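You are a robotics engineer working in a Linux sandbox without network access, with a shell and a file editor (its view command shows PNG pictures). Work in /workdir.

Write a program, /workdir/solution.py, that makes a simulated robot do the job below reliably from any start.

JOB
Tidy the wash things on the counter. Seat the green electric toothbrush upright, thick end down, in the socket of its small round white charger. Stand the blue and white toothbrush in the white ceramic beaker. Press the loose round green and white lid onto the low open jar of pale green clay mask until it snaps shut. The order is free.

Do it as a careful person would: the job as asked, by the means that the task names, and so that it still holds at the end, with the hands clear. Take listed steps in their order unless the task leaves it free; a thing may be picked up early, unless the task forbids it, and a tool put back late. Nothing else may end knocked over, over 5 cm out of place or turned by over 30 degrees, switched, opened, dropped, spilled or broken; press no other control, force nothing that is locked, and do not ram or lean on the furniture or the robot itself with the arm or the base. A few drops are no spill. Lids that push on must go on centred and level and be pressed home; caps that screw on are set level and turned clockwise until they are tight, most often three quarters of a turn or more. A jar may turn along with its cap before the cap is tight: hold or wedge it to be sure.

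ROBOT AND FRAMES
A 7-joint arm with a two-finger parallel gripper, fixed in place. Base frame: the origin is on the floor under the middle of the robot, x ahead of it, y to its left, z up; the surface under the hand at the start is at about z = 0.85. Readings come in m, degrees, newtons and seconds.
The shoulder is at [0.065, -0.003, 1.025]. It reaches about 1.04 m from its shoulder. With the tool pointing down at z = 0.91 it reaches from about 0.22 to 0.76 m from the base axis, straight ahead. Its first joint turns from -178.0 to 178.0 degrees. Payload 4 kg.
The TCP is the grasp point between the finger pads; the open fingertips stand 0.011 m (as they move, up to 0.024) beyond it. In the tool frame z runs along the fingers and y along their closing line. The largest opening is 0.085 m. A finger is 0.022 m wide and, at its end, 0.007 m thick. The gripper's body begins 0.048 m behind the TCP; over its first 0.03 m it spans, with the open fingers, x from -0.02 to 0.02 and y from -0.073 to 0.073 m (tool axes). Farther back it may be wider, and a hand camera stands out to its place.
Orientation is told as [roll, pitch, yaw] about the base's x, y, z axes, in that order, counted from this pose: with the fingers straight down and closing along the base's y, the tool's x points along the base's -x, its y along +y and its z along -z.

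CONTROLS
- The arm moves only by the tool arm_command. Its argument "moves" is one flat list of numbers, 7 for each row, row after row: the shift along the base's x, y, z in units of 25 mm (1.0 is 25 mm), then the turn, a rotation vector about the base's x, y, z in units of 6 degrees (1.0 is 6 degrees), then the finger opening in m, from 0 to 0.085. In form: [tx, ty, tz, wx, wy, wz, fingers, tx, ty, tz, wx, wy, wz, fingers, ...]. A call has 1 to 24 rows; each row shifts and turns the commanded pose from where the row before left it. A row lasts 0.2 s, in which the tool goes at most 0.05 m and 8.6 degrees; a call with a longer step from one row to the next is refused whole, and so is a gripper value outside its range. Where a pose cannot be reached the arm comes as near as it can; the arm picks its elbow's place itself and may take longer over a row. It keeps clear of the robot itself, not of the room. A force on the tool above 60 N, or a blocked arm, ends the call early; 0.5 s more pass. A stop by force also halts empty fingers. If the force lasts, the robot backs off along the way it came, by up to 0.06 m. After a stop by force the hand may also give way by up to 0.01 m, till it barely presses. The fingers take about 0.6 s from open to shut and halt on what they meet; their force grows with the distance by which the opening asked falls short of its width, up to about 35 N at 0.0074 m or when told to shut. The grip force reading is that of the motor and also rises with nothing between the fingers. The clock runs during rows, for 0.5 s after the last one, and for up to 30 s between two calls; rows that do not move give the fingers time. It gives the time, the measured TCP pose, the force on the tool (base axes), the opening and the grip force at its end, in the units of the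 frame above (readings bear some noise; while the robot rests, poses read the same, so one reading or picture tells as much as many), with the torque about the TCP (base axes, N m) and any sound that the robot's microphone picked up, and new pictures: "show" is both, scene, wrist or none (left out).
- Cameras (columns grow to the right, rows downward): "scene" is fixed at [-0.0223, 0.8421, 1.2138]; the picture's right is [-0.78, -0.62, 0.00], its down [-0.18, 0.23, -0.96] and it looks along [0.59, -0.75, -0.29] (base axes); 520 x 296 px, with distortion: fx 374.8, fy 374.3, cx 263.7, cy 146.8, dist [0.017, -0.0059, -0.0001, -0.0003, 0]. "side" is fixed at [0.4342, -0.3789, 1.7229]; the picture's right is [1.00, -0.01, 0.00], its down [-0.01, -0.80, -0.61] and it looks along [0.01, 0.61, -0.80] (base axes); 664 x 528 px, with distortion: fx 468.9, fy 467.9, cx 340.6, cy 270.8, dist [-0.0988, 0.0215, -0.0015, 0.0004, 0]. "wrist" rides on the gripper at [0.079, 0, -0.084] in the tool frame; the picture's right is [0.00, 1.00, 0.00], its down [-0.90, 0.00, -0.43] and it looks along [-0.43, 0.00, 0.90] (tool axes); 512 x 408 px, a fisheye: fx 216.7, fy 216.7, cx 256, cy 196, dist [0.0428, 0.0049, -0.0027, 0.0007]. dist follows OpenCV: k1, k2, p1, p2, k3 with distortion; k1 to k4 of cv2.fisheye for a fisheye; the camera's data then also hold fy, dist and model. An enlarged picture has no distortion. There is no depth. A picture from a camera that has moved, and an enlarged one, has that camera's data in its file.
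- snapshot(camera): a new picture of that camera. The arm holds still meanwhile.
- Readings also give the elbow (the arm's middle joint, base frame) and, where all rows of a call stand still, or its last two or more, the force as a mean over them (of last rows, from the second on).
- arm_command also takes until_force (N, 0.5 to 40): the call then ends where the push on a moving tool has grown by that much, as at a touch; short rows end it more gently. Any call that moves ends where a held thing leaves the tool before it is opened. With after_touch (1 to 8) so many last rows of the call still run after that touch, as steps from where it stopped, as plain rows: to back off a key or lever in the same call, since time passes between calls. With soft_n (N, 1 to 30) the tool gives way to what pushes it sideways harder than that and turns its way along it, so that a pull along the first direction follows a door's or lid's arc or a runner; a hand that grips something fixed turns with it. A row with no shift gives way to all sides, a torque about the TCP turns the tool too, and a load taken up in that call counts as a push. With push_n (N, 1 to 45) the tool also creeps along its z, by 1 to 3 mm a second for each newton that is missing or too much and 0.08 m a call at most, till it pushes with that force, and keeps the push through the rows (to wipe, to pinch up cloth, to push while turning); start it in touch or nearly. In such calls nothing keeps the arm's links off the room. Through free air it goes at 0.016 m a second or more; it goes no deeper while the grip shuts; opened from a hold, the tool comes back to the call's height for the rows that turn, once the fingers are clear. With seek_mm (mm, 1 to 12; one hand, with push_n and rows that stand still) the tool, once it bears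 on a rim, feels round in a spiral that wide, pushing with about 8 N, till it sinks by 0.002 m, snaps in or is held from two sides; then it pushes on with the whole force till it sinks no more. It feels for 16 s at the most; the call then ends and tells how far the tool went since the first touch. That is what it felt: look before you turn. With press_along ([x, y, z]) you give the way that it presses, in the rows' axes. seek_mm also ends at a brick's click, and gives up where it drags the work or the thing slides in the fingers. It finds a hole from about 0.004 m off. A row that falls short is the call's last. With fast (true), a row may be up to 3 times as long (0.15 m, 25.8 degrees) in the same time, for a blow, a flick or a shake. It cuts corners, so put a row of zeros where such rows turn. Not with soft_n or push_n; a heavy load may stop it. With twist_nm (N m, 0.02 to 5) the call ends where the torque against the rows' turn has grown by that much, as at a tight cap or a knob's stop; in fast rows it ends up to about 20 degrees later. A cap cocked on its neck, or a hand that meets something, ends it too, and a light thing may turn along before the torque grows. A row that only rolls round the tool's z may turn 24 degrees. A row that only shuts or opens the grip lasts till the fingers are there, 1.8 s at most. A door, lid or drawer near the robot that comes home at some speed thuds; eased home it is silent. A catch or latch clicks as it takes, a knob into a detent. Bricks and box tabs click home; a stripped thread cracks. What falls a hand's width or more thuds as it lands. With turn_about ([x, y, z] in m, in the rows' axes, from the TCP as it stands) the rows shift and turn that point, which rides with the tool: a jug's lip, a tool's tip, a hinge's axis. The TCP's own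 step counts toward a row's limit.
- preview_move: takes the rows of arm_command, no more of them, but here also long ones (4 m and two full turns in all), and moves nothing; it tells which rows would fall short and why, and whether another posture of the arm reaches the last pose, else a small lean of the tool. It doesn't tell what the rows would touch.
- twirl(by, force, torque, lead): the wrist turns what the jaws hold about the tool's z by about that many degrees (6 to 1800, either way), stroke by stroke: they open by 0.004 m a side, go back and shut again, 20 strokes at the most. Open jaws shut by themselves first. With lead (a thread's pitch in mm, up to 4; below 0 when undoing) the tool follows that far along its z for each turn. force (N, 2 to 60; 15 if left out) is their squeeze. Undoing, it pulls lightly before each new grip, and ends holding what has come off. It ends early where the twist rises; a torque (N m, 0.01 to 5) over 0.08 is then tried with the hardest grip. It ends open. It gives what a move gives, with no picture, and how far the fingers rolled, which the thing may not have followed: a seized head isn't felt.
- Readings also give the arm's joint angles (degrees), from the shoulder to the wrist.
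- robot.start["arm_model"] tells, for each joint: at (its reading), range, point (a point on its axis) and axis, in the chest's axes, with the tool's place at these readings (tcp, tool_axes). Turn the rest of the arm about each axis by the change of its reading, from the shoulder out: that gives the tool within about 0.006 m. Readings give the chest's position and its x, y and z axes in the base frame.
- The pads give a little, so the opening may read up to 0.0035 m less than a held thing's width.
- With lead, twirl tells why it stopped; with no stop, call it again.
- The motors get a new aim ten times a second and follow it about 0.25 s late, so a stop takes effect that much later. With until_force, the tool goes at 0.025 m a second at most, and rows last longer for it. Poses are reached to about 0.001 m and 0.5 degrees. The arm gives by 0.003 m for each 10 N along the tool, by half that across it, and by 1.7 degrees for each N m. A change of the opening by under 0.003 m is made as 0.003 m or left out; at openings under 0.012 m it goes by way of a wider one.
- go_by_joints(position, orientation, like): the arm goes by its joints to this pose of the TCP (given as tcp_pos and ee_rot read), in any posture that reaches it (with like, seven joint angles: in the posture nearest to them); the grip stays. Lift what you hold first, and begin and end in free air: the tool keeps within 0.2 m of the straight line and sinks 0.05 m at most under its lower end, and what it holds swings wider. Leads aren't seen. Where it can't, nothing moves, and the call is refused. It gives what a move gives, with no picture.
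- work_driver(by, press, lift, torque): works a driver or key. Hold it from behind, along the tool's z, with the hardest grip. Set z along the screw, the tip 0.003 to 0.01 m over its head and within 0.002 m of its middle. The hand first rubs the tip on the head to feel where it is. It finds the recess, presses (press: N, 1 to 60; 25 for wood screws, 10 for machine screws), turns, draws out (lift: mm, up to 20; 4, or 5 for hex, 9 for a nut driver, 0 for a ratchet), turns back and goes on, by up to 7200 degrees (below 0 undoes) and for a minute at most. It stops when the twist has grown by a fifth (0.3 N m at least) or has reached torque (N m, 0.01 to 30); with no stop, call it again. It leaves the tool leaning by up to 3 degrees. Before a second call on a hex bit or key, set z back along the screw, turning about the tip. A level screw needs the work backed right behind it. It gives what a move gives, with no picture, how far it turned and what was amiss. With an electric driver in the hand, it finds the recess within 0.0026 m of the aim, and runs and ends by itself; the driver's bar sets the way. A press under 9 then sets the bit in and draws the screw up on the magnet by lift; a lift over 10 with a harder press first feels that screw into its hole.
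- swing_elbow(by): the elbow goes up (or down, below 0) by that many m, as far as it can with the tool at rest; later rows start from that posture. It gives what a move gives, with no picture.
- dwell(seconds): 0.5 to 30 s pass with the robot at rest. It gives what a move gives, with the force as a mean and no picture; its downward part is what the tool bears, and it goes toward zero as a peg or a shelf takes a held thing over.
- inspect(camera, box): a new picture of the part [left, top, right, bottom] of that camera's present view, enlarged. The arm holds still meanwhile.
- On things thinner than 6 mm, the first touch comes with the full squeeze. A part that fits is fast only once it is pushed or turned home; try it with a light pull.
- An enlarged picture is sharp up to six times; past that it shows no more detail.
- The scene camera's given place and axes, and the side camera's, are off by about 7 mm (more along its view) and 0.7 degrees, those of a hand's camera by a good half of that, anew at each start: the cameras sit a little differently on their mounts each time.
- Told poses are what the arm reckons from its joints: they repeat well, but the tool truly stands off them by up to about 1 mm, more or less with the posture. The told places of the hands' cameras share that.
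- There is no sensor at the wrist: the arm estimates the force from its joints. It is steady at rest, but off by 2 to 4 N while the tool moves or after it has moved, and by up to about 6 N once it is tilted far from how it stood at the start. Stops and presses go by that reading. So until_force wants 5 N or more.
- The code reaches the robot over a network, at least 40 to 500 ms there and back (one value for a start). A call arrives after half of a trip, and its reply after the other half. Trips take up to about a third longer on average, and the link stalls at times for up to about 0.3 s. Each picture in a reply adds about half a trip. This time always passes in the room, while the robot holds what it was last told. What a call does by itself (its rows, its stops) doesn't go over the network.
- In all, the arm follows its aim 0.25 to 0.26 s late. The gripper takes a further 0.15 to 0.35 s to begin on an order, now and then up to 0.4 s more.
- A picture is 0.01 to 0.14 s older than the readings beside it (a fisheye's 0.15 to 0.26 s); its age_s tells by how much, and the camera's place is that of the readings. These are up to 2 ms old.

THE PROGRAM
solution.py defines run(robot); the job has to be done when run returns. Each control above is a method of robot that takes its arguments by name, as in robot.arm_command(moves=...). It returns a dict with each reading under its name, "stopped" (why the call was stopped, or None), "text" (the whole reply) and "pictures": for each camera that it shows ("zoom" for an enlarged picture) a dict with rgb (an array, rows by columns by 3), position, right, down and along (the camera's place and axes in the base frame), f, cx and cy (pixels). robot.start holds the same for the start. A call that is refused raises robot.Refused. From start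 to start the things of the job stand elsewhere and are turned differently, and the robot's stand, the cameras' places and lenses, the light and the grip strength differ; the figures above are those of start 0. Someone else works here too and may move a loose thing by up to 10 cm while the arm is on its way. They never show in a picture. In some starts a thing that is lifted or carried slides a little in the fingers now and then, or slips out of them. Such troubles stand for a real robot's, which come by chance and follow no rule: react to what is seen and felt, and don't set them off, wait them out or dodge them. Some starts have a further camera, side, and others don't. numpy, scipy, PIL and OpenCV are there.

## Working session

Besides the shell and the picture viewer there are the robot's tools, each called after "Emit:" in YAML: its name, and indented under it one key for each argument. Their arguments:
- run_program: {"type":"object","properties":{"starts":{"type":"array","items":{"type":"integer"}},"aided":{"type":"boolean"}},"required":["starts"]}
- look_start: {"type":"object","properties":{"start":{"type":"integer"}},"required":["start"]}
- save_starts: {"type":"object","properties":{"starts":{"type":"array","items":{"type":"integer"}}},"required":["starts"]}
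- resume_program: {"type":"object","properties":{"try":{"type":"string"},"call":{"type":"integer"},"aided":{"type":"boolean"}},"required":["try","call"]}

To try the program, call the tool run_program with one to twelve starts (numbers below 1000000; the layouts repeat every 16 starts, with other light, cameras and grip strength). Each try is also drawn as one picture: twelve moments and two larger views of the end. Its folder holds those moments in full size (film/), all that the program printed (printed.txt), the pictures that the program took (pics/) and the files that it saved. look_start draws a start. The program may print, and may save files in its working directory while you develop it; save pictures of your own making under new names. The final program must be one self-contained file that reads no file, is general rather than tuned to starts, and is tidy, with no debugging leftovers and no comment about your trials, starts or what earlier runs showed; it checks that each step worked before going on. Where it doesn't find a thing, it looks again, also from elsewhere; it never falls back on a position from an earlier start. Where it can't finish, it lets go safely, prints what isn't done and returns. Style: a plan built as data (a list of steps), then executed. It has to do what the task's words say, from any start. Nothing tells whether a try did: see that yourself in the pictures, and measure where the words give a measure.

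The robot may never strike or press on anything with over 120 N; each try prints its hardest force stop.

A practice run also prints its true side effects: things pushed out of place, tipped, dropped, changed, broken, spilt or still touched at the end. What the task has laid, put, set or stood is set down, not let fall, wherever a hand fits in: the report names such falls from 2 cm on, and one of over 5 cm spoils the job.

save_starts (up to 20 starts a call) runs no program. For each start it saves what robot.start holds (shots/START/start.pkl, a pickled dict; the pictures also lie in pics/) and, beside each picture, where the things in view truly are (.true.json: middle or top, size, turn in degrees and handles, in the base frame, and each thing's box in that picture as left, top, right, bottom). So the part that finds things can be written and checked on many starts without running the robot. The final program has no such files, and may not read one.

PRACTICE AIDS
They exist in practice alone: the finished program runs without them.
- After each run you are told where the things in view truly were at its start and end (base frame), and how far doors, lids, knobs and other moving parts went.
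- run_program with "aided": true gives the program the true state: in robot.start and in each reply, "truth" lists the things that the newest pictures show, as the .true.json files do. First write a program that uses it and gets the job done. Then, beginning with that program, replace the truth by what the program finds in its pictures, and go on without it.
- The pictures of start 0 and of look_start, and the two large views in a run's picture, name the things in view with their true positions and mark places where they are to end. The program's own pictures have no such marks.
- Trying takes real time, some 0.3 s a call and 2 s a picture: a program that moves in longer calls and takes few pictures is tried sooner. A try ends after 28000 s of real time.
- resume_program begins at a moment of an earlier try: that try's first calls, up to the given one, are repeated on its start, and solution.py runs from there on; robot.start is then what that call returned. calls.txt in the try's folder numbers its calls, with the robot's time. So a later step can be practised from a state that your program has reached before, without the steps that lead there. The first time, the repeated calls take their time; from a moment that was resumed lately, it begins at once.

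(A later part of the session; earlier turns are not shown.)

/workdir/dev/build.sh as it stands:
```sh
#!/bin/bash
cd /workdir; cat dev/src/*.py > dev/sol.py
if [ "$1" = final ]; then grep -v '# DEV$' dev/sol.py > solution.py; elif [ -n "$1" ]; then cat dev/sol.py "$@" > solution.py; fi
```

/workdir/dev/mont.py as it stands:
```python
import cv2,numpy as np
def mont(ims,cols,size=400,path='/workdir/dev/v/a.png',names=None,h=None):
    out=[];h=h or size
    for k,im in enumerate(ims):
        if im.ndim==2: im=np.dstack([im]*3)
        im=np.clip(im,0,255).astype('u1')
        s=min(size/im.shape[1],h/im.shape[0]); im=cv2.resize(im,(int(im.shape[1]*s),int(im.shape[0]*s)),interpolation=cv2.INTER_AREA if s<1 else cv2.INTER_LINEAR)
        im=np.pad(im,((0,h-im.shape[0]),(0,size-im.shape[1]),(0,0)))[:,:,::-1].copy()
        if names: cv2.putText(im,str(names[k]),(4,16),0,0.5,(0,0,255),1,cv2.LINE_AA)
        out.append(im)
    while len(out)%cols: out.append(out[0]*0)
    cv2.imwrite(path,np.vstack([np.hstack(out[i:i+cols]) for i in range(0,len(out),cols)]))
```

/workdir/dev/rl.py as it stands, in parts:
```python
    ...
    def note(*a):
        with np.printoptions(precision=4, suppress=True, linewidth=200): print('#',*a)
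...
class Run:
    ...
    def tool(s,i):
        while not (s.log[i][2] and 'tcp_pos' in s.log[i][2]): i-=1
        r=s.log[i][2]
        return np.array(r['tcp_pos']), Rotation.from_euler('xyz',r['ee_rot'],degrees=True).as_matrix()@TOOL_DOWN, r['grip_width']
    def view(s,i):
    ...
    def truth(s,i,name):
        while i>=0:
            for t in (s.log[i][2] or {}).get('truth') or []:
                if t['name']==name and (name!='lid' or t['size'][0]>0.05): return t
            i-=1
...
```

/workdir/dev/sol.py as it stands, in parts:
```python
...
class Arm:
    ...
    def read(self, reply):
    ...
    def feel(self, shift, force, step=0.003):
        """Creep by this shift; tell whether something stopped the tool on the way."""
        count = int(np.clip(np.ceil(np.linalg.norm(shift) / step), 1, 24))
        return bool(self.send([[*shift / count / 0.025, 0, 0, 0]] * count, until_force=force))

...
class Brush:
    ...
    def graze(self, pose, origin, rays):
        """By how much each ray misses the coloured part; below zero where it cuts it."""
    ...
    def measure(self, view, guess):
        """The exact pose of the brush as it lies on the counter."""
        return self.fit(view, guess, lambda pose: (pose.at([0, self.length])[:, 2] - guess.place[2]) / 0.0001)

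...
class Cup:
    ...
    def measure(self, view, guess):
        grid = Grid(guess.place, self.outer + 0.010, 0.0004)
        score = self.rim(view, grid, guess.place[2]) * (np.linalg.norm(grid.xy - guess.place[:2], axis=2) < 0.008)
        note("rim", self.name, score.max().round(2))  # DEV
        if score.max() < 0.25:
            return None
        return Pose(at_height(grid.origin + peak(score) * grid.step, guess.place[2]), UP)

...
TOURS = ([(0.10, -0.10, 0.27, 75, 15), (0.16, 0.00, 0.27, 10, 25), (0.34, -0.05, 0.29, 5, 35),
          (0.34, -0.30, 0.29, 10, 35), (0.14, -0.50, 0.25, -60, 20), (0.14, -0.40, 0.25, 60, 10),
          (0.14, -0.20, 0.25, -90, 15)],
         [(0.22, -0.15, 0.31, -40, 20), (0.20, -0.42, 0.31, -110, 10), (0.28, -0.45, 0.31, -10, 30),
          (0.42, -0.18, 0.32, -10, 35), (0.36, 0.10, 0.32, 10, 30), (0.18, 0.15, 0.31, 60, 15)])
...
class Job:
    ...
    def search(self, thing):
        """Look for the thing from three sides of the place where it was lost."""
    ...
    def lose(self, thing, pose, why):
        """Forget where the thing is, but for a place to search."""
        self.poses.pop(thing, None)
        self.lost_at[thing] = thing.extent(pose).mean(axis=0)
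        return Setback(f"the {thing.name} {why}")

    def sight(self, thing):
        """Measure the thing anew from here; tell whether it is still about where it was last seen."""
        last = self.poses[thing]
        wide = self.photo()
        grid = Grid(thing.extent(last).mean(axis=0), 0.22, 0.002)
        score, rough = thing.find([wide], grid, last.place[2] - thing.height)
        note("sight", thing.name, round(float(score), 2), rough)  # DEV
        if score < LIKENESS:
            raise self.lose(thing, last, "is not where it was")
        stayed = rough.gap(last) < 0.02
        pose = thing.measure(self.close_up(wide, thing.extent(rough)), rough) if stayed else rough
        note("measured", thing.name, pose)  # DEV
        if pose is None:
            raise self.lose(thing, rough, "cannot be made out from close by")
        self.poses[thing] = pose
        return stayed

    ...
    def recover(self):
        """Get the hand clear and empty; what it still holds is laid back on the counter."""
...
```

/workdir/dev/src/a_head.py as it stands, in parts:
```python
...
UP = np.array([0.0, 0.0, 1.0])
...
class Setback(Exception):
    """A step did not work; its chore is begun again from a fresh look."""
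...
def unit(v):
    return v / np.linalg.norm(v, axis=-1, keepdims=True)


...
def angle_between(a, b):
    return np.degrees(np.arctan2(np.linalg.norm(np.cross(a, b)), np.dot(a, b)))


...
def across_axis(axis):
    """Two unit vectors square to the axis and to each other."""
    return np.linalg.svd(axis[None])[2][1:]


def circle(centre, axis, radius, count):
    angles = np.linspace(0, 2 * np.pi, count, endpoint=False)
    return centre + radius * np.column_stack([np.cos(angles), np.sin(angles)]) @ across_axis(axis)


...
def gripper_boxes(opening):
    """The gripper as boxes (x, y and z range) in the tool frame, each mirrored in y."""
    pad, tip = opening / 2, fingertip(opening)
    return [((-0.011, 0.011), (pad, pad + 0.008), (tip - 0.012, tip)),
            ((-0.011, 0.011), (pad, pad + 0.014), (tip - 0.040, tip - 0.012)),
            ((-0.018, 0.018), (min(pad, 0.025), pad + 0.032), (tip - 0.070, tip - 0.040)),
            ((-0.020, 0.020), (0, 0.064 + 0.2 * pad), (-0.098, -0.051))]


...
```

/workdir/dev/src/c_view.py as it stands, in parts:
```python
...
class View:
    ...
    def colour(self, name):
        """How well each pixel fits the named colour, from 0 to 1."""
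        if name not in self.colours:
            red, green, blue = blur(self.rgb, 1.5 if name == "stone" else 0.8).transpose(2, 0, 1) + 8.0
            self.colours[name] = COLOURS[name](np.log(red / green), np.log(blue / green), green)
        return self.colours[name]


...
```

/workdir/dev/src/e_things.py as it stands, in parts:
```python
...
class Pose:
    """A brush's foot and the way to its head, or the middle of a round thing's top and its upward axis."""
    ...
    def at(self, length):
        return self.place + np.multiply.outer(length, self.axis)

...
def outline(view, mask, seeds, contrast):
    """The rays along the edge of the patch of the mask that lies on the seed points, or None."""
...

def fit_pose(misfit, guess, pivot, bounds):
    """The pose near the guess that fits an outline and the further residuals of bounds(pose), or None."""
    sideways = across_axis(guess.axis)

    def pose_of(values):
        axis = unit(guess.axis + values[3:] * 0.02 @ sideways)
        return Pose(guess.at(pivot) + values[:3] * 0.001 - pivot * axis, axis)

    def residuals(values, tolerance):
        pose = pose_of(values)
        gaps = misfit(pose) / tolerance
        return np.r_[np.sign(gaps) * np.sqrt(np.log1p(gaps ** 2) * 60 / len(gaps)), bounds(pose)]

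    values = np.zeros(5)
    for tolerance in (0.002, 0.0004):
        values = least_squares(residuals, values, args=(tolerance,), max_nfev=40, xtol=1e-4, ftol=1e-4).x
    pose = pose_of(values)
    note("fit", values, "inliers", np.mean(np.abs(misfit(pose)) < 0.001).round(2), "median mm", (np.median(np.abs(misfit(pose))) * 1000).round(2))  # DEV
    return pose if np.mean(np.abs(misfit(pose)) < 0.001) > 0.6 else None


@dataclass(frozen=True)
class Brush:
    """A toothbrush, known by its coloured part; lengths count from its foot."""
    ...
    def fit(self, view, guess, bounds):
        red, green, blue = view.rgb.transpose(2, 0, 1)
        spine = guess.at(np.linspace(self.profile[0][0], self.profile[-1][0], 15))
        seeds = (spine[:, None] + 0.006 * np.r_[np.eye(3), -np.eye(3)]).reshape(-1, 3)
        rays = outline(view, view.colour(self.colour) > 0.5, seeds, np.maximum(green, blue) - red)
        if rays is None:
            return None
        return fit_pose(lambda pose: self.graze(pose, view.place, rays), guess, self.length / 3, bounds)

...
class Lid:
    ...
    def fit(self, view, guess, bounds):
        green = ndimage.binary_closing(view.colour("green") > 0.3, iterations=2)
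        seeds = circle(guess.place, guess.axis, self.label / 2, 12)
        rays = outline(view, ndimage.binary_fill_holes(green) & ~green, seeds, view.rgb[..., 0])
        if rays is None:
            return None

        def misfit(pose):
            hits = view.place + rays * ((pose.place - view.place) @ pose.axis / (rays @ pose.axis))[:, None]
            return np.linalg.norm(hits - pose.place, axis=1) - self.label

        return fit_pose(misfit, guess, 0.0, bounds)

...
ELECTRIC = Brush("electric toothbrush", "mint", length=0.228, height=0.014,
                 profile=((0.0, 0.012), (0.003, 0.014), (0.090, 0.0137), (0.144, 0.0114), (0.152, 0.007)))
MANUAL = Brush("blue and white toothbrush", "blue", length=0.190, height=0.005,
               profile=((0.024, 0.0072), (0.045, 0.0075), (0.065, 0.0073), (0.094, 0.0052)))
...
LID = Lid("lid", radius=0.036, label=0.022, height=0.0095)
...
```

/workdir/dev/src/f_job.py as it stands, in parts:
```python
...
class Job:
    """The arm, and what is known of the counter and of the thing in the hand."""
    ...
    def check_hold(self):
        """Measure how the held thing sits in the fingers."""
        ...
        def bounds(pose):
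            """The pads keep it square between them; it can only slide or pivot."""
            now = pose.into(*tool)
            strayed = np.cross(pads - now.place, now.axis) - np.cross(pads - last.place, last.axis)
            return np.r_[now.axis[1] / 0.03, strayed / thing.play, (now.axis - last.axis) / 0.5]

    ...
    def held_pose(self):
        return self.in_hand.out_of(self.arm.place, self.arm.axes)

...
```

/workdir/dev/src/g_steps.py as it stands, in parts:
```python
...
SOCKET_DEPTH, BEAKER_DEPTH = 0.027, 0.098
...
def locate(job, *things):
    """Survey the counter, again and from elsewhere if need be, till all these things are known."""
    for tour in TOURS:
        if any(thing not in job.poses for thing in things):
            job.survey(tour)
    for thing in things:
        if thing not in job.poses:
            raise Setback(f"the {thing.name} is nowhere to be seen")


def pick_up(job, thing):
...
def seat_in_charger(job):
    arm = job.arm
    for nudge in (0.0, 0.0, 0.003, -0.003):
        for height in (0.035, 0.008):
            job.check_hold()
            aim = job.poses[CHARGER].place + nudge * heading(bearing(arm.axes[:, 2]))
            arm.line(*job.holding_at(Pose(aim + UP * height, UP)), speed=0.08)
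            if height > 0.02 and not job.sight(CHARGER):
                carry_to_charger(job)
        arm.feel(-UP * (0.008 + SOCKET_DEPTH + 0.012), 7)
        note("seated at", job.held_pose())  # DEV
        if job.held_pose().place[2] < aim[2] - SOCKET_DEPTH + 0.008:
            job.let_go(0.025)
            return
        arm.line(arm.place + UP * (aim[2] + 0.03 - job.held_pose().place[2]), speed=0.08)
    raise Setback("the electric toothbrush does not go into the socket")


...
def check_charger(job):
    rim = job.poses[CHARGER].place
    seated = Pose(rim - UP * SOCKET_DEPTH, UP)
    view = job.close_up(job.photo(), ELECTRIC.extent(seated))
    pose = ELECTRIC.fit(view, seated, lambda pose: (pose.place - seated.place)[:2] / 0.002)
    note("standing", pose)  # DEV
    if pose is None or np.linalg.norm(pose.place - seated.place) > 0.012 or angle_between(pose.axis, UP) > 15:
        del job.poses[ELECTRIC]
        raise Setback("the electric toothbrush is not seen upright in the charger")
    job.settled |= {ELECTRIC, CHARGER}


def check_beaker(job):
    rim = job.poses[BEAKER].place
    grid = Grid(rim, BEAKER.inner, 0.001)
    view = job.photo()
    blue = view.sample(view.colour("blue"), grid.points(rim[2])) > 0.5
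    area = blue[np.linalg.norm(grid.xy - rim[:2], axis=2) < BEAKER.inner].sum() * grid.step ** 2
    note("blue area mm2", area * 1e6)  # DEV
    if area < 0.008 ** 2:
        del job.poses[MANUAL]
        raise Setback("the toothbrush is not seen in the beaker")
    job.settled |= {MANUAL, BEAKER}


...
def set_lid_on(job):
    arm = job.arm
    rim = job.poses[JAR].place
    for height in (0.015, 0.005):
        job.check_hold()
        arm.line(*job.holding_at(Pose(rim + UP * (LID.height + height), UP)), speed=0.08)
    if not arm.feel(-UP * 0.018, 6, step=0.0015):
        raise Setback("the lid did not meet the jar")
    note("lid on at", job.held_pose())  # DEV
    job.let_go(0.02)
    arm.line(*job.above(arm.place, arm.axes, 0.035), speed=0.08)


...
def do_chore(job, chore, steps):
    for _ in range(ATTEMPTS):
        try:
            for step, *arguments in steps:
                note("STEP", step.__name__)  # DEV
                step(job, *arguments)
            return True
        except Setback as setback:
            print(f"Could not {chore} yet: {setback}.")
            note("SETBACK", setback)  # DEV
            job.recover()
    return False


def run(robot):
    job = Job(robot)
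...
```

View /workdir/dev/v/a.png

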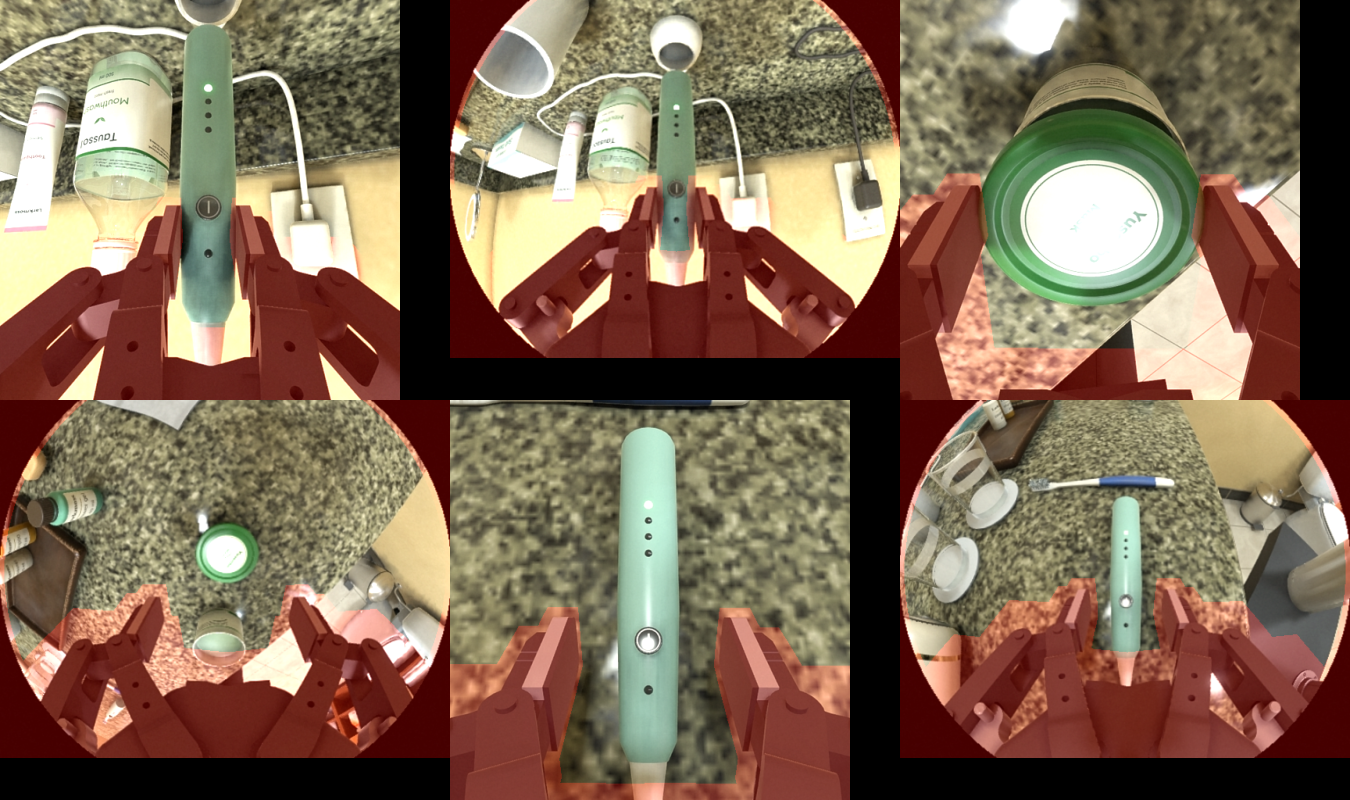

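```bash
cd /workdir/dev && python3 - <<'E'
p='src/a_head.py'; s=open(p).read()
s=s.replace("(-0.098, -0.051))]","(-0.098, -0.057))]")
open(p,'w').write(s)
p='src/e_things.py'; s=open(p).read()
old=s[s.index("def fit_pose("):s.index("@dataclass(frozen=True)\nclass Brush")]
s=s.replace(old,'''def fit_pose(misfit, guess, pivot, bounds, fringe):
    """The pose near the guess that fits an outline and the further residuals of bounds(pose), or None.

    The whole outline may lie about a fringe too far in or out.
    """
    sideways = across_axis(guess.axis)

    def pose_of(values):
        axis = unit(guess.axis + values[3:5] * 0.02 @ sideways)
        return Pose(guess.at(pivot) + values[:3] * 0.001 - pivot * axis, axis)

    def residuals(values, tolerance):
        pose = pose_of(values)
        gaps = (misfit(pose) - values[5] * fringe) / tolerance
        return np.r_[np.sign(gaps) * np.sqrt(np.log1p(gaps ** 2) * 60 / len(gaps)), bounds(pose), values[5]]

    values = np.zeros(6)
    for tolerance in (0.002, 0.0005):
        values = least_squares(residuals, values, args=(tolerance,), max_nfev=40, xtol=1e-4, ftol=1e-4).x
    pose = pose_of(values)
    fitting = np.mean(np.abs(misfit(pose)) < 0.0012)
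    note("fit", values, "inliers", fitting.round(2), "median mm", (np.median(np.abs(misfit(pose) - values[5] * fringe)) * 1000).round(2))  # DEV
    return pose if fitting > 0.6 else None


''')
s=s.replace("guess, self.length / 3, bounds)","guess, self.length / 3, bounds, 0.0005)")
s=s.replace("return fit_pose(misfit, guess, 0.0, bounds)","return fit_pose(misfit, guess, 0.0, bounds, 0.00002)")
s=s.replace("""        green = ndimage.binary_closing(view.colour("green") > 0.3, iterations=2)
        seeds = circle(guess.place, guess.axis, self.label / 2, 12)
        rays = outline(view, ndimage.binary_fill_holes(green) & ~green, seeds, view.rgb[..., 0])
""","""        white = ndimage.binary_closing(view.colour("white") > 0.3, iterations=3)
        rays = outline(view, white, circle(guess.place, guess.axis, self.label / 2, 12), view.rgb[..., 0])
""")
open(p,'w').write(s)
p='src/f_job.py'; s=open(p).read()
s=s.replace("(now.axis - last.axis) / 0.5]","(now.axis - last.axis) / 0.15]")
open(p,'w').write(s)
E
./build.sh; cat > t3.py <<'E'
"""re-run every logged in-hand fit and compare with the truth"""
from rl import *
import sys
for name in sys.argv[1:]:
    r=Run(name); last=None
    class A: pass
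    for i,(k,a,rep) in enumerate(r.log):
        if k=='note' and a[0]=='grasped': last=Pose(*a[1]); w=r.tool(i)[2]; thing=LID if w>0.05 else ELECTRIC if w>0.018 else MANUAL
        if k=='note' and a[0]=='SETBACK': last=None
        if k=='inspect' and last is not None and r.log[i-1][0]=='snapshot' and r.tool(i)[2]<w+0.003:
            j=Job.__new__(Job); j.arm=A(); j.arm.place,j.arm.axes,j.arm.width=r.tool(i); j.held=thing; j.in_hand=last
            j.photo=lambda:None; j.close_up=lambda a,b:r.view(i); j.poses={}; j.lost_at={}
            out=[]; builtins.note=lambda *a: out.append(a)
            try: j.check_hold()
            except Setback as e: print(name,i,'FAIL',e,out); continue
            last=j.in_hand; p=j.held_pose(); t=r.truth(i,{LID:'lid',ELECTRIC:'electric toothbrush',MANUAL:'toothbrush'}[thing])
            mid=p.at(getattr(thing,'length',-0.0095)/2)
            print(name,i,thing.name[:4],'err',np.round((mid-t['centre'])*1000,1),'tilt',round(angle_between(p.axis,UP),1),t['tilt'],'fit',np.round(out[0][1],1),*out[0][3::2])
E
python3 t3.py 006_start0
```

```text
006_start0 113 lid err [ 0.1 -1.4 -0.4] tilt 0.0 0 fit [-0.5 -0.  -1.7 -0.   0.  -0. ] 1.0 0.02
006_start0 128 lid err [-0.  -1.1 -0.2] tilt 0.3 0 fit [ 0.1 -0.6  0.5 -0.   0.   0. ] 1.0 0.02
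006_start0 133 lid err [ 0.2 -1.7 -0.4] tilt 1.2 1 fit [-0.5  0.5  0.1  0.   0.  -0. ] 1.0 0.02
006_start0 228 lid err [-0.3 -1.1  0. ] tilt 0.0 0 fit [-0.1 -1.  -1.6 -0.   0.1 -0. ] 1.0 0.02
006_start0 243 lid err [-0.2 -1.2 -0.3] tilt 0.2 0 fit [ 0.1  0.4  0.8 -0.   0.  -0. ] 1.0 0.01
006_start0 280 lid err [ 0.  -0.9 -0. ] tilt 0.3 0 fit [-0.4 -0.9 -1.  -0.1 -0.2 -0. ] 1.0 0.01
006_start0 295 lid err [ 0.2 -1.3 -1. ] tilt 0.1 0 fit [0.5 0.1 0.4 0.  0.  0. ] 1.0 0.01
006_start0 332 elec err [-0.2 -1.3  3.2] tilt 89.0 90 fit [ 0.2 -0.5  2.1 -0.   0.8 -0.3] 0.99 0.07
006_start0 348 elec err [-1.5 -1.3  1.6] tilt 1.0 1 fit [ 0.1 -0.2  1.1  0.   0.6 -0.6] 1.0 0.16
006_start0 358 elec err [-2.1 -1.9  1.3] tilt 1.8 1 fit [-0.2  0.  -0.2 -0.1 -0.3 -0.9] 0.91 0.18
```

```bash
cd /workdir/dev && cat > t4.py <<'E'
from rl import *
import matplotlib; matplotlib.use('Agg'); import matplotlib.pyplot as plt
import sys
r=Run(sys.argv[1]); thing={'e':ELECTRIC,'m':MANUAL}[sys.argv[2]]
fig,ax=plt.subplots(figsize=(13,3.5))
for i,(k,a,rep) in enumerate(r.log):
    if k=='note' and a[0]=='measured' and a[1]==thing.name and r.log[i-2][0]=='inspect' and a[2]!='None':
        v=r.view(i-2); g=Pose(*a[2]); p=thing.measure(v,g)
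        red, green, blue = v.rgb.transpose(2, 0, 1)
        rays=outline(v,v.colour(thing.colour)>0.5,p.at(np.linspace(0.03,0.09,10)),np.maximum(green,blue)-red)
        off=v.place-p.place; n=unit(np.cross(rays,p.axis)); rad=n@off
        sl=rays@p.axis; t=(sl*(off@p.axis)-rays@off)/(1-sl**2); al=off@p.axis+t*sl
        ax.plot(al*1000,rad*1000,'.',ms=3,label=f'{i} cam along {off@p.axis*1000:.0f} h {off[2]*1000:.0f}')
pr=np.array(thing.profile)*1000; ax.plot(pr[:,0],pr[:,1],'k',pr[:,0],-pr[:,1],'k',lw=.5); ax.legend(); ax.grid(); ax.set_aspect(1); plt.tight_layout(); plt.savefig('v/a.png')
E
python3 t4.py 006_start0 e
```

```text
Traceback (most recent call last):
  File "/workdir/dev/t4.py", line 2, in <module>
    import matplotlib; matplotlib.use('Agg'); import matplotlib.pyplot as plt
    ^^^^^^^^^^^^^^^^^
ModuleNotFoundError: No module named 'matplotlib'
```

View /workdir/dev/v/a.png

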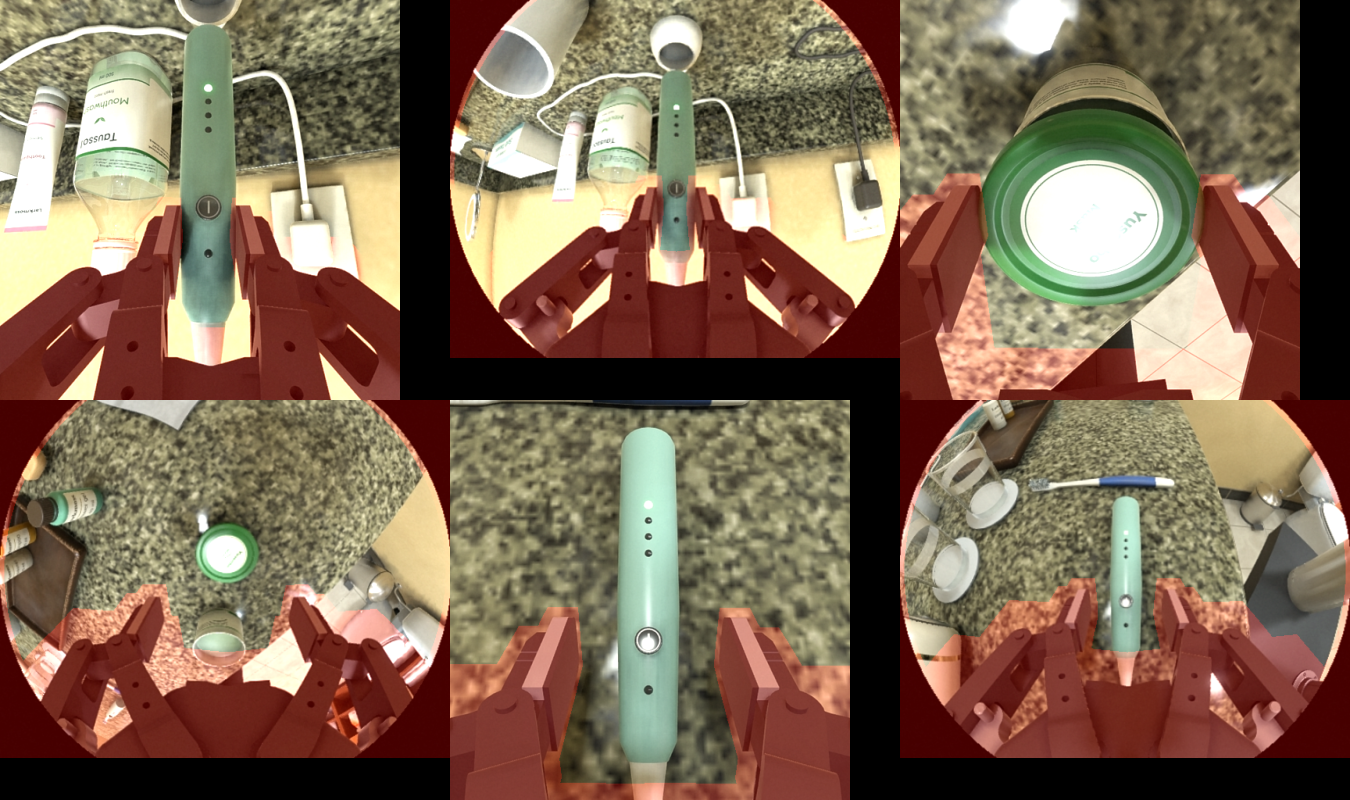

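```bash
cd /workdir/dev && cat > t4.py <<'E'
from rl import *
import sys
r=Run(sys.argv[1]); thing={'e':ELECTRIC,'m':MANUAL}[sys.argv[2]]
for i,(k,a,rep) in enumerate(r.log):
    if k=='note' and a[0]=='measured' and a[1]==thing.name and r.log[i-2][0]=='inspect' and not isinstance(a[2],str):
        v=r.view(i-2); g=Pose(*a[2]); p=thing.measure(v,g)
        red, green, blue = v.rgb.transpose(2, 0, 1)
        rays=outline(v,v.colour(thing.colour)>0.5,p.at(np.linspace(0.03,0.09,10)),np.maximum(green,blue)-red)
        off=v.place-p.place; n=unit(np.cross(rays,p.axis)); rad=n@off
        sl=rays@p.axis; t=(sl*(off@p.axis)-rays@off)/(1-sl**2); al=off@p.axis+t*sl
        res=thing.graze(p,v.place,rays)*1000
        print(i,f'cam along {off@p.axis*1000:.0f} h {off[2]*1000:.0f}')
        side=np.abs(rad)>0.6*thing.profile[1][1]
        print(' sides',' '.join(f'{b}:{np.median(res[m]):.2f}' for b in range(-10,170,10) for m in [side&(al*1000>=b)&(al*1000<b+10)] if m.any()))
        print(' foot',np.round(res[~side&(al<0.05)],1),'\n top',np.round(res[~side&(al>0.05)],1))
E
python3 t4.py 006_start0 e
```

```text
319 cam along 136 h 227
 sides -10:0.70 0:0.32 10:0.40 20:0.39 30:0.29 40:0.37 50:0.36 60:0.35 70:0.43 80:0.41 90:0.35 100:0.32 110:0.32 120:0.33 130:0.32 140:0.70 150:1.06
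 foot [0.4 0.4 0.3 0.4 0.4 0.5 0.5 0.3 0.5 0.4 0.6] 
 top [0.3 0.3 0.3 0.5 0.3 0.4 0.4 0.4 0.4 0.4 0.4 0.4 1. ]
325 cam along 137 h 162
 sides -10:0.62 0:0.44 10:0.48 20:0.47 30:0.51 40:0.53 50:0.50 60:0.55 70:0.53 80:0.54 90:0.55 100:0.53 110:0.46 120:0.42 130:0.45 140:0.87 150:1.32
 foot [0.6 0.7 0.7 0.6 0.6 0.7 0.6 0.8 0.9 0.8 0.5] 
 top [1.  0.6 0.6 0.5 0.4 0.5 0.5 0.5 0.5 0.5 0.4 0.5 0.5]
431 cam along 60 h 224
 sides -10:0.02 0:-0.20 10:-0.19 20:-0.16 30:-0.05 40:-0.02 50:0.09 60:0.02 70:0.05 80:-0.02 90:-0.08 100:-0.20 110:-0.23 120:-0.20 130:-0.12 140:-0.15
 foot [-0.1 -0.1 -0.1 -0.  -0.1 -0.1 -0.1 -0.2 -0.2 -0.1 -0.1 -0.1] 
 top [-4.3 -3.6 -4.9 -5.  -3.9 -4.4 -4.6 -2.5 -1.7 -1.7 -1.3  0.2 -2.6 -2.3
 -1.2 -2.4 -1.6  0.2  0.8  0.9  0.9  1. ]
```

```bash
cd /workdir/dev && python3 - <<'E'
p='src/e_things.py'; s=open(p).read()
s=s.replace("profile=((0.0, 0.012), (0.003, 0.014), (0.090, 0.0137), (0.144, 0.0114), (0.152, 0.007)))","profile=((0.0, 0.0125), (0.003, 0.0143), (0.090, 0.0140), (0.146, 0.0116), (0.1527, 0.0078)))")
open(p,'w').write(s)
p='src/g_steps.py'; s=open(p).read()
s=s.replace("""    for tour in TOURS:
        if any""","""    for thing in things:
        if thing not in job.poses and thing in job.lost_at:
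            job.search(thing)
    for tour in TOURS:
        if any""")
s=s.replace("""        arm.feel(-UP * (0.008 + SOCKET_DEPTH + 0.012), 7)
        note("seated at", job.held_pose())  # DEV
        if job.held_pose().place[2] < aim[2] - SOCKET_DEPTH + 0.008:""","""        touched = arm.feel(-UP * (0.008 + SOCKET_DEPTH + 0.015), 7)
        note("seated at", job.held_pose())  # DEV
        if touched and abs(job.held_pose().place[2] - aim[2] + SOCKET_DEPTH) < 0.007:""")
s=s.replace("arm.feel(-UP * 0.018, 6, step=0.0015)","arm.feel(-UP * 0.024, 6, step=0.0015)")
s=s.replace("""        del job.poses[ELECTRIC]
        raise Setback("the electric toothbrush is not seen upright in the charger")""","""        raise job.lose(ELECTRIC, seated, "is not seen upright in the charger")""")
s=s.replace("""        del job.poses[MANUAL]
        raise Setback("the toothbrush is not seen in the beaker")""","""        raise job.lose(MANUAL, job.poses[MANUAL], "is not seen in the beaker")""")
s=s.replace("""            job.recover()
""","""            try:
                job.recover()
            except Setback as setback:
                note("RECOVER FAILED", setback)  # DEV
""")
open(p,'w').write(s)
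E
./build.sh dev/wrap.py
cat > tr.sh <<'E'
#!/bin/bash
# tr.sh run from to [width]
sed -n "$2,$3p" /workdir/runs/$1/trace.txt | grep -v " snap 0\| prev [0-9]*  every\| insp 0" | sed 's/Pose(place=array(//; s/axis=array(//; s/  */ /g; s/, / /g; s/\[ /[/g; s/the force on the tool changed.*/TOUCH/; s/ q \[[^]]*\]//; s/ g [0-9.]*//; s/ arm_//' | cut -c1-${4:-190}
E
cat > st.sh <<'E'
#!/bin/bash
for d in "$@"; do echo -n "$d: "; grep -n "STEP\|SETBACK\|REFUSED\|RECOVER" /workdir/runs/$d/trace.txt | sed 's/# STEP //; s/# SETBACK/!!/' | tr '\n' ';' | cut -c1-1500; echo; done
E
chmod +x tr.sh st.sh
```

```text
(no output)
```

Emit:
run_program:
  starts: [0,13,5]
  aided: true

```text
start 0: the program ran to its end; ended at 710 s after 407 calls; force stops 0; side effects: none; picture: runs/007_start0/film.png
truly, at the start (base frame, m): electric toothbrush middle [0.303, 0.274, 0.864], turned -138.0 degrees; charging cup top [0.669, 0.54, 0.863], turned 132.0 degrees; toothbrush middle [0.434, 0.176, 0.858], turned 42.0 degrees; brush mug top [0.651, 0.403, 0.857], turned 89.0 degrees; clay mask jar middle [0.596, -0.112, 0.875], turned -136.0 degrees; hair dryer middle [0.419, 0.547, 0.888], turned 132.0 degrees; tumbler middle [0.497, 0.387, 0.903], turned 132.0 degrees; hair dryer switch middle [0.462, 0.513, 0.904], slid to 0.0 (shut 0.0, open 0.016); tumbler middle [0.541, 0.292, 0.903], turned 132.0 degrees; coaster middle [0.497, 0.387, 0.852], turned 132.0 degrees; coaster middle [0.541, 0.292, 0.852], turned 132.0 degrees
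truly, at the end (base frame, m): electric toothbrush middle [0.667, 0.54, 0.978], turned 109.0 degrees; charging cup top [0.669, 0.54, 0.863], turned 132.0 degrees; toothbrush middle [0.66, 0.415, 0.942], turned 52.0 degrees; brush mug top [0.651, 0.403, 0.857], turned 89.0 degrees; clay mask jar middle [0.596, -0.112, 0.875], turned -136.0 degrees; toothbrush beaker middle [0.651, 0.403, 0.903], turned 89.0 degrees; toothbrush key middle [0.654, 0.535, 0.971], slid to -0.0 (shut 0.0, open 0.002); lid middle [0.808, 0.503, 1.051], turned -48.0 degrees; tumbler middle [0.548, 0.299, 0.903], turned 132.0 degrees; tumbler middle [0.497, 0.387, 0.903], turned 132.0 degrees; coaster middle [0.541, 0.292, 0.852], turned 132.0 degrees; coaster middle [0.497, 0.387, 0.852], turned 132.0 degrees; lid middle [0.767, 0.173, 0.938], turned -44.0 degrees; mouthwash bottle middle [0.808, 0.503, 0.956], turned -48.0 degrees; hair dryer switch middle [0.462, 0.513, 0.904], slid to 0.0 (shut 0.0, open 0.016); toothbrush charger middle [0.669, 0.54, 0.87], turned 132.0 degrees
truly, parts that move: hair dryer switch slides from 0 (shut) to 16 (open) mm: 0 at the start, 0 to 0 on the way, 0 at the end; toothbrush key slides from 0 (shut) to 2 (open) mm: -0 at the start, -0 to -0 on the way, -0 at the end; top right drawer slides from 0 (shut) to 420 (open) mm: 0 at the start, 0 to 0 on the way, 0 at the end; top left drawer slides from 0 (shut) to 420 (open) mm: 0 at the start, 0 to 0 on the way, 0 at the end; left cupboard door turns from 0 (shut) to 100 (open) degrees: 0 at the start, 0 to 0 on the way, 0 at the end
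Could not seat the electric toothbrush in its charger yet: the electric toothbrush is not seen upright in the charger.
Could not seat the electric toothbrush in its charger yet: the electric toothbrush is nowhere to be seen.
Could not seat the electric toothbrush in its charger yet: the electric toothbrush is nowhere to be seen.
Could not seat the electric toothbrush in its charger yet: the electric toothbrush is nowhere to be seen.
Could not seat the electric toothbrush in its charger yet: the electric toothbrush is nowhere to be seen.
Could not stand the toothbrush in the beaker yet: the fingers met something on their way round the blue and white toothbrush.
Could not stand the toothbrush in the beaker yet: the fingers met something on their way round the blue and white toothbrush.
Could not stand the toothbrush in the beaker yet: the fingers met something on their way round the blue and white toothbrush.
Could not stand the toothbrush in the beaker yet: the fingers met something on their way round the blue and white toothbrush.
Not done: seat the electric toothbrush in its charger

start 13: the program ran to its end; ended at 431 s after 363 calls; force stops 0; side effects: brush key was changed; picture: runs/007_start13/film.png
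truly, at the start (base frame, m): electric toothbrush middle [0.422, -0.025, 0.864], turned -180.0 degrees; charging cup top [0.872, -0.068, 0.863], turned 90.0 degrees; toothbrush middle [0.439, -0.273, 0.858], turned -62.0 degrees; brush mug top [0.814, -0.409, 0.857], turned 23.0 degrees; clay mask jar middle [0.344, -0.475, 0.875], turned -8.0 degrees; toothbrush key middle [0.422, -0.031, 0.878], slid to -0.0 (shut 0.0, open 0.002); tumbler middle [0.642, -0.069, 0.903], turned 90.0 degrees; hair dryer middle [0.69, 0.103, 0.888], turned 90.0 degrees; tumbler middle [0.612, -0.169, 0.903], turned 90.0 degrees; coaster middle [0.642, -0.069, 0.852], turned 90.0 degrees; hair dryer switch middle [0.7, 0.049, 0.904], slid to 0.0 (shut 0.0, open 0.016); coaster middle [0.612, -0.169, 0.852], turned 90.0 degrees
truly, at the end (base frame, m): electric toothbrush middle [0.871, -0.07, 0.978], turned -123.0 degrees; charging cup top [0.872, -0.068, 0.863], turned 90.0 degrees; toothbrush middle [0.439, -0.273, 0.858], turned -62.0 degrees; brush mug top [0.814, -0.409, 0.857], turned 23.0 degrees; clay mask jar middle [0.344, -0.475, 0.875], turned -8.0 degrees; hair dryer middle [0.69, 0.103, 0.888], turned 90.0 degrees; hair dryer switch middle [0.7, 0.049, 0.904], slid to 0.0 (shut 0.0, open 0.016); tumbler middle [0.642, -0.069, 0.903], turned 90.0 degrees; soap dish middle [0.622, 0.381, 0.862], turned 94.0 degrees; coaster middle [0.642, -0.069, 0.852], turned 90.0 degrees; tumbler middle [0.612, -0.169, 0.903], turned 90.0 degrees
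truly, parts that move: toothbrush key slides from 0 (shut) to 2 (open) mm: -0 at the start, -0 to 0.3 on the way, -0 at the end; hair dryer switch slides from 0 (shut) to 16 (open) mm: 0 at the start, 0 to 0 on the way, 0 at the end; top right drawer slides from 0 (shut) to 420 (open) mm: 0 at the start, 0 to 0 on the way, 0 at the end; top left drawer slides from 0 (shut) to 420 (open) mm: 0 at the start, 0 to 0 on the way, 0 at the end; left cupboard door turns from 0 (shut) to 100 (open) degrees: 0 at the start, 0 to 0 on the way, 0 at the end
Could not seat the electric toothbrush in its charger yet: a move was cut short (stopped in row 4: the held thing left the tool; the commanded pose is now the measured one).
Could not seat the electric toothbrush in its charger yet: the electric toothbrush is not seen upright in the charger.
Could not seat the electric toothbrush in its charger yet: the electric toothbrush is nowhere to be seen.
Looking from short of a viewpoint: the arm finds no way there.
Looking from short of a viewpoint: the arm finds no way there.
Looking from short of a viewpoint: the arm finds no way there.
Looking from short of a viewpoint: the arm finds no way there.
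Looking from short of a viewpoint: the arm finds no way there.
Could not seat the electric toothbrush in its charger yet: the charger is nowhere to be seen.
Looking from short of a viewpoint: the arm finds no way there.
Looking from short of a viewpoint: the arm finds no way there.
Looking from short of a viewpoint: the arm finds no way there.
Looking from short of a viewpoint: the arm finds no way there.
Looking from short of a viewpoint: the arm finds no way there.
Could not seat the electric toothbrush in its charger yet: the charger is nowhere to be seen.
Could not stand the toothbrush in the beaker yet: the arm finds no way there.
Could not stand the toothbrush in the beaker yet: the arm finds no way there.
Could not stand the toothbrush in the beaker yet: the arm finds no way there.
Could not stand the toothbrush in the beaker yet: the arm finds no way there.
Could not stand the toothbrush in the beaker yet: the arm finds no way there.
Not done: seat the electric toothbrush in its charger; stand the toothbrush in the beaker

start 5: the program ran to its end; ended at 447 s after 306 calls; force stops 0; side effects: none; picture: runs/007_start5/film.png
truly, at the start (base frame, m): electric toothbrush middle [0.059, 0.369, 0.864], turned -90.0 degrees; charging cup top [0.104, 0.819, 0.863], turned 180.0 degrees; toothbrush middle [0.281, 0.384, 0.858], turned 150.0 degrees; brush mug top [0.187, 0.688, 0.857], turned -5.0 degrees; clay mask jar middle [0.47, 0.345, 0.875], turned -68.0 degrees; toothbrush key middle [0.066, 0.369, 0.878], slid to -0.0 (shut 0.0, open 0.002); tumbler middle [0.104, 0.589, 0.903], turned 180.0 degrees; hair dryer middle [-0.068, 0.637, 0.888], turned 180.0 degrees; tumbler middle [0.204, 0.559, 0.903], turned 180.0 degrees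; coaster middle [0.104, 0.589, 0.852], turned 180.0 degrees; hair dryer switch middle [-0.014, 0.647, 0.904], slid to 0.0 (shut 0.0, open 0.016); coaster middle [0.204, 0.559, 0.852], turned 180.0 degrees; toothbrush beaker middle [0.187, 0.688, 0.903], turned -5.0 degrees
truly, at the end (base frame, m): electric toothbrush middle [0.105, 0.819, 0.978], turned -167.0 degrees; charging cup top [0.104, 0.819, 0.863], turned 180.0 degrees; toothbrush middle [0.175, 0.703, 0.945], turned 136.0 degrees; brush mug top [0.187, 0.688, 0.857], turned -5.0 degrees; clay mask jar middle [0.47, 0.345, 0.875], turned -68.0 degrees; toothbrush beaker middle [0.187, 0.688, 0.903], turned -5.0 degrees; tumbler middle [0.204, 0.559, 0.903], turned 180.0 degrees; toothbrush key middle [0.108, 0.805, 0.971], slid to -0.0 (shut 0.0, open 0.002); lid middle [0.224, 0.899, 1.051], turned 0.0 degrees; tumbler middle [0.104, 0.589, 0.903], turned 180.0 degrees; lid middle [0.444, 0.649, 0.938], turned 4.0 degrees; coaster middle [0.204, 0.559, 0.852], turned 180.0 degrees; coaster middle [0.104, 0.589, 0.852], turned 180.0 degrees; small conditioner bottle middle [0.444, 0.649, 0.899], turned 4.0 degrees; guest tray middle [0.404, 0.619, 0.861], turned 180.0 degrees; lid middle [0.494, 0.649, 0.938], turned -5.0 degrees
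truly, parts that move: toothbrush key slides from 0 (shut) to 2 (open) mm: -0 at the start, -0 to -0 on the way, -0 at the end; hair dryer switch slides from 0 (shut) to 16 (open) mm: 0 at the start, 0 to 0 on the way, 0 at the end; make-up mirror light key slides from 0 (shut) to 2 (open) mm: -0 at the start, -0 to -0 on the way, -0 at the end; top left drawer slides from 0 (shut) to 420 (open) mm: 0 at the start, 0 to 0 on the way, 0 at the end; left cupboard door turns from 0 (shut) to 100 (open) degrees: 0 at the start, 0 to 0 on the way, 0 at the end
Could not press the lid onto the jar yet: the lid does not sit right in the fingers.
Could not press the lid onto the jar yet: the lid does not sit right in the fingers.
Could not press the lid onto the jar yet: the lid cannot be made out from close by.
Could not press the lid onto the jar yet: the lid does not sit right in the fingers.
Could not press the lid onto the jar yet: the lid does not sit right in the fingers.
Could not seat the electric toothbrush in its charger yet: the electric toothbrush is not seen upright in the charger.
Could not seat the electric toothbrush in its charger yet: the arm finds no way there.
Could not seat the electric toothbrush in its charger yet: the arm finds no way there.
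Could not seat the electric toothbrush in its charger yet: the arm finds no way there.
Could not seat the electric toothbrush in its charger yet: the arm finds no way there.
Could not stand the toothbrush in the beaker yet: the fingers did not close on the blue and white toothbrush.
Could not stand the toothbrush in the beaker yet: a move was cut short (stopped in row 3: the held thing left the tool; the commanded pose is now the measured one).
Not done: press the lid onto the jar; seat the electric toothbrush in its charger
```

```bash
cd /workdir/dev && ./st.sh 007_start0 007_start13 007_start5 | sed 's/electric toothbrush/EB/g; s/blue and white toothbrush/MB/g'
```

```text
007_start0: 1:locate;40:pick_up;69:carry_to_jar;81:set_lid_on;101:press_lid;116:check_lid;122:locate;123:pick_up;151:carry_to_charger;164:seat_in_charger;187:draw_back;191:check_charger;196:!! the EB is not seen upright in the charger;200:locate;292:!! the EB is nowhere to be seen;296:locate;371:!! the EB is nowhere to be seen;375:locate;450:!! the EB is nowhere to be seen;454:locate;529:!! the EB is nowhere to be seen;533:locate;534:pick_up;554:!! the fingers met something on their way round the MB;558:locate;559:pick_up;578:!! the fingers met something on their way round the MB;582:locate;583:pick_up;602:!! the fingers met something on their way round the MB;606:locate;607:pick_up;626:!! the fingers met something on their way round the MB;630:locate;631:pick_up;659:carry_to_beaker;670:stand_in_beaker;683:draw_back;686:check_beaker;

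007_start13: 1:locate;40:pick_up;68:carry_to_jar;80:set_lid_on;100:press_lid;111:check_lid;117:locate;118:pick_up;147:carry_to_charger;153:!! a move was cut short (stopped in row 4: the held thing left the tool; the commanded pose is now the measured one);158:locate;200:pick_up;228:carry_to_charger;239:seat_in_charger;262:draw_back;265:check_charger;270:!! the EB is not seen upright in the charger;274:locate;365:!! the EB is nowhere to be seen;369:locate;433:!! the charger is nowhere to be seen;437:locate;501:!! the charger is nowhere to be seen;505:locate;506:pick_up;516:!! the arm finds no way there;520:locate;521:pick_up;531:!! the arm finds no way there;535:locate;536:pick_up;546:!! the arm finds no way there;550:locate;551:pick_up;561:!! the arm finds no way there;565:locate;566:pick_up;576:!! the arm finds no way there;

007_start5: 1:locate;39:pick_up;67:!! the lid does not sit right in the fingers;82:locate;83:pick_up;110:!! the lid does not sit right in the fingers;125:locate;126:pick_up;143:!! the lid cannot be made out from close by;147:locate;165:pick_up;191:!! the lid does not sit right in the fingers;207:locate;208:pick_up;235:!! the lid does not sit right in the fingers;251:locate;252:pick_up;282:carry_to_charger;294:seat_in_charger;318:draw_back;321:check_charger;326:!! the EB is not seen upright in the charger;330:locate;389:pick_up;391:!! the arm finds no way there;395:locate;396:pick_up;398:!! the arm finds no way there;402:locate;403:pick_up;405:!! the arm finds no way there;409:locate;410:pick_up;412:!! the arm finds no way there;416:locate;417:pick_up;440:!! the fingers did not close on the MB;444:locate;445:pick_up;469:!! a move was cut short (stopped in row 3: the held thing left the tool; the commanded pose is now the measured one);474:locate;518:pick_up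;547:carry_to_beaker;558:stand_in_beaker;571:draw_back;574:check_beaker;
```

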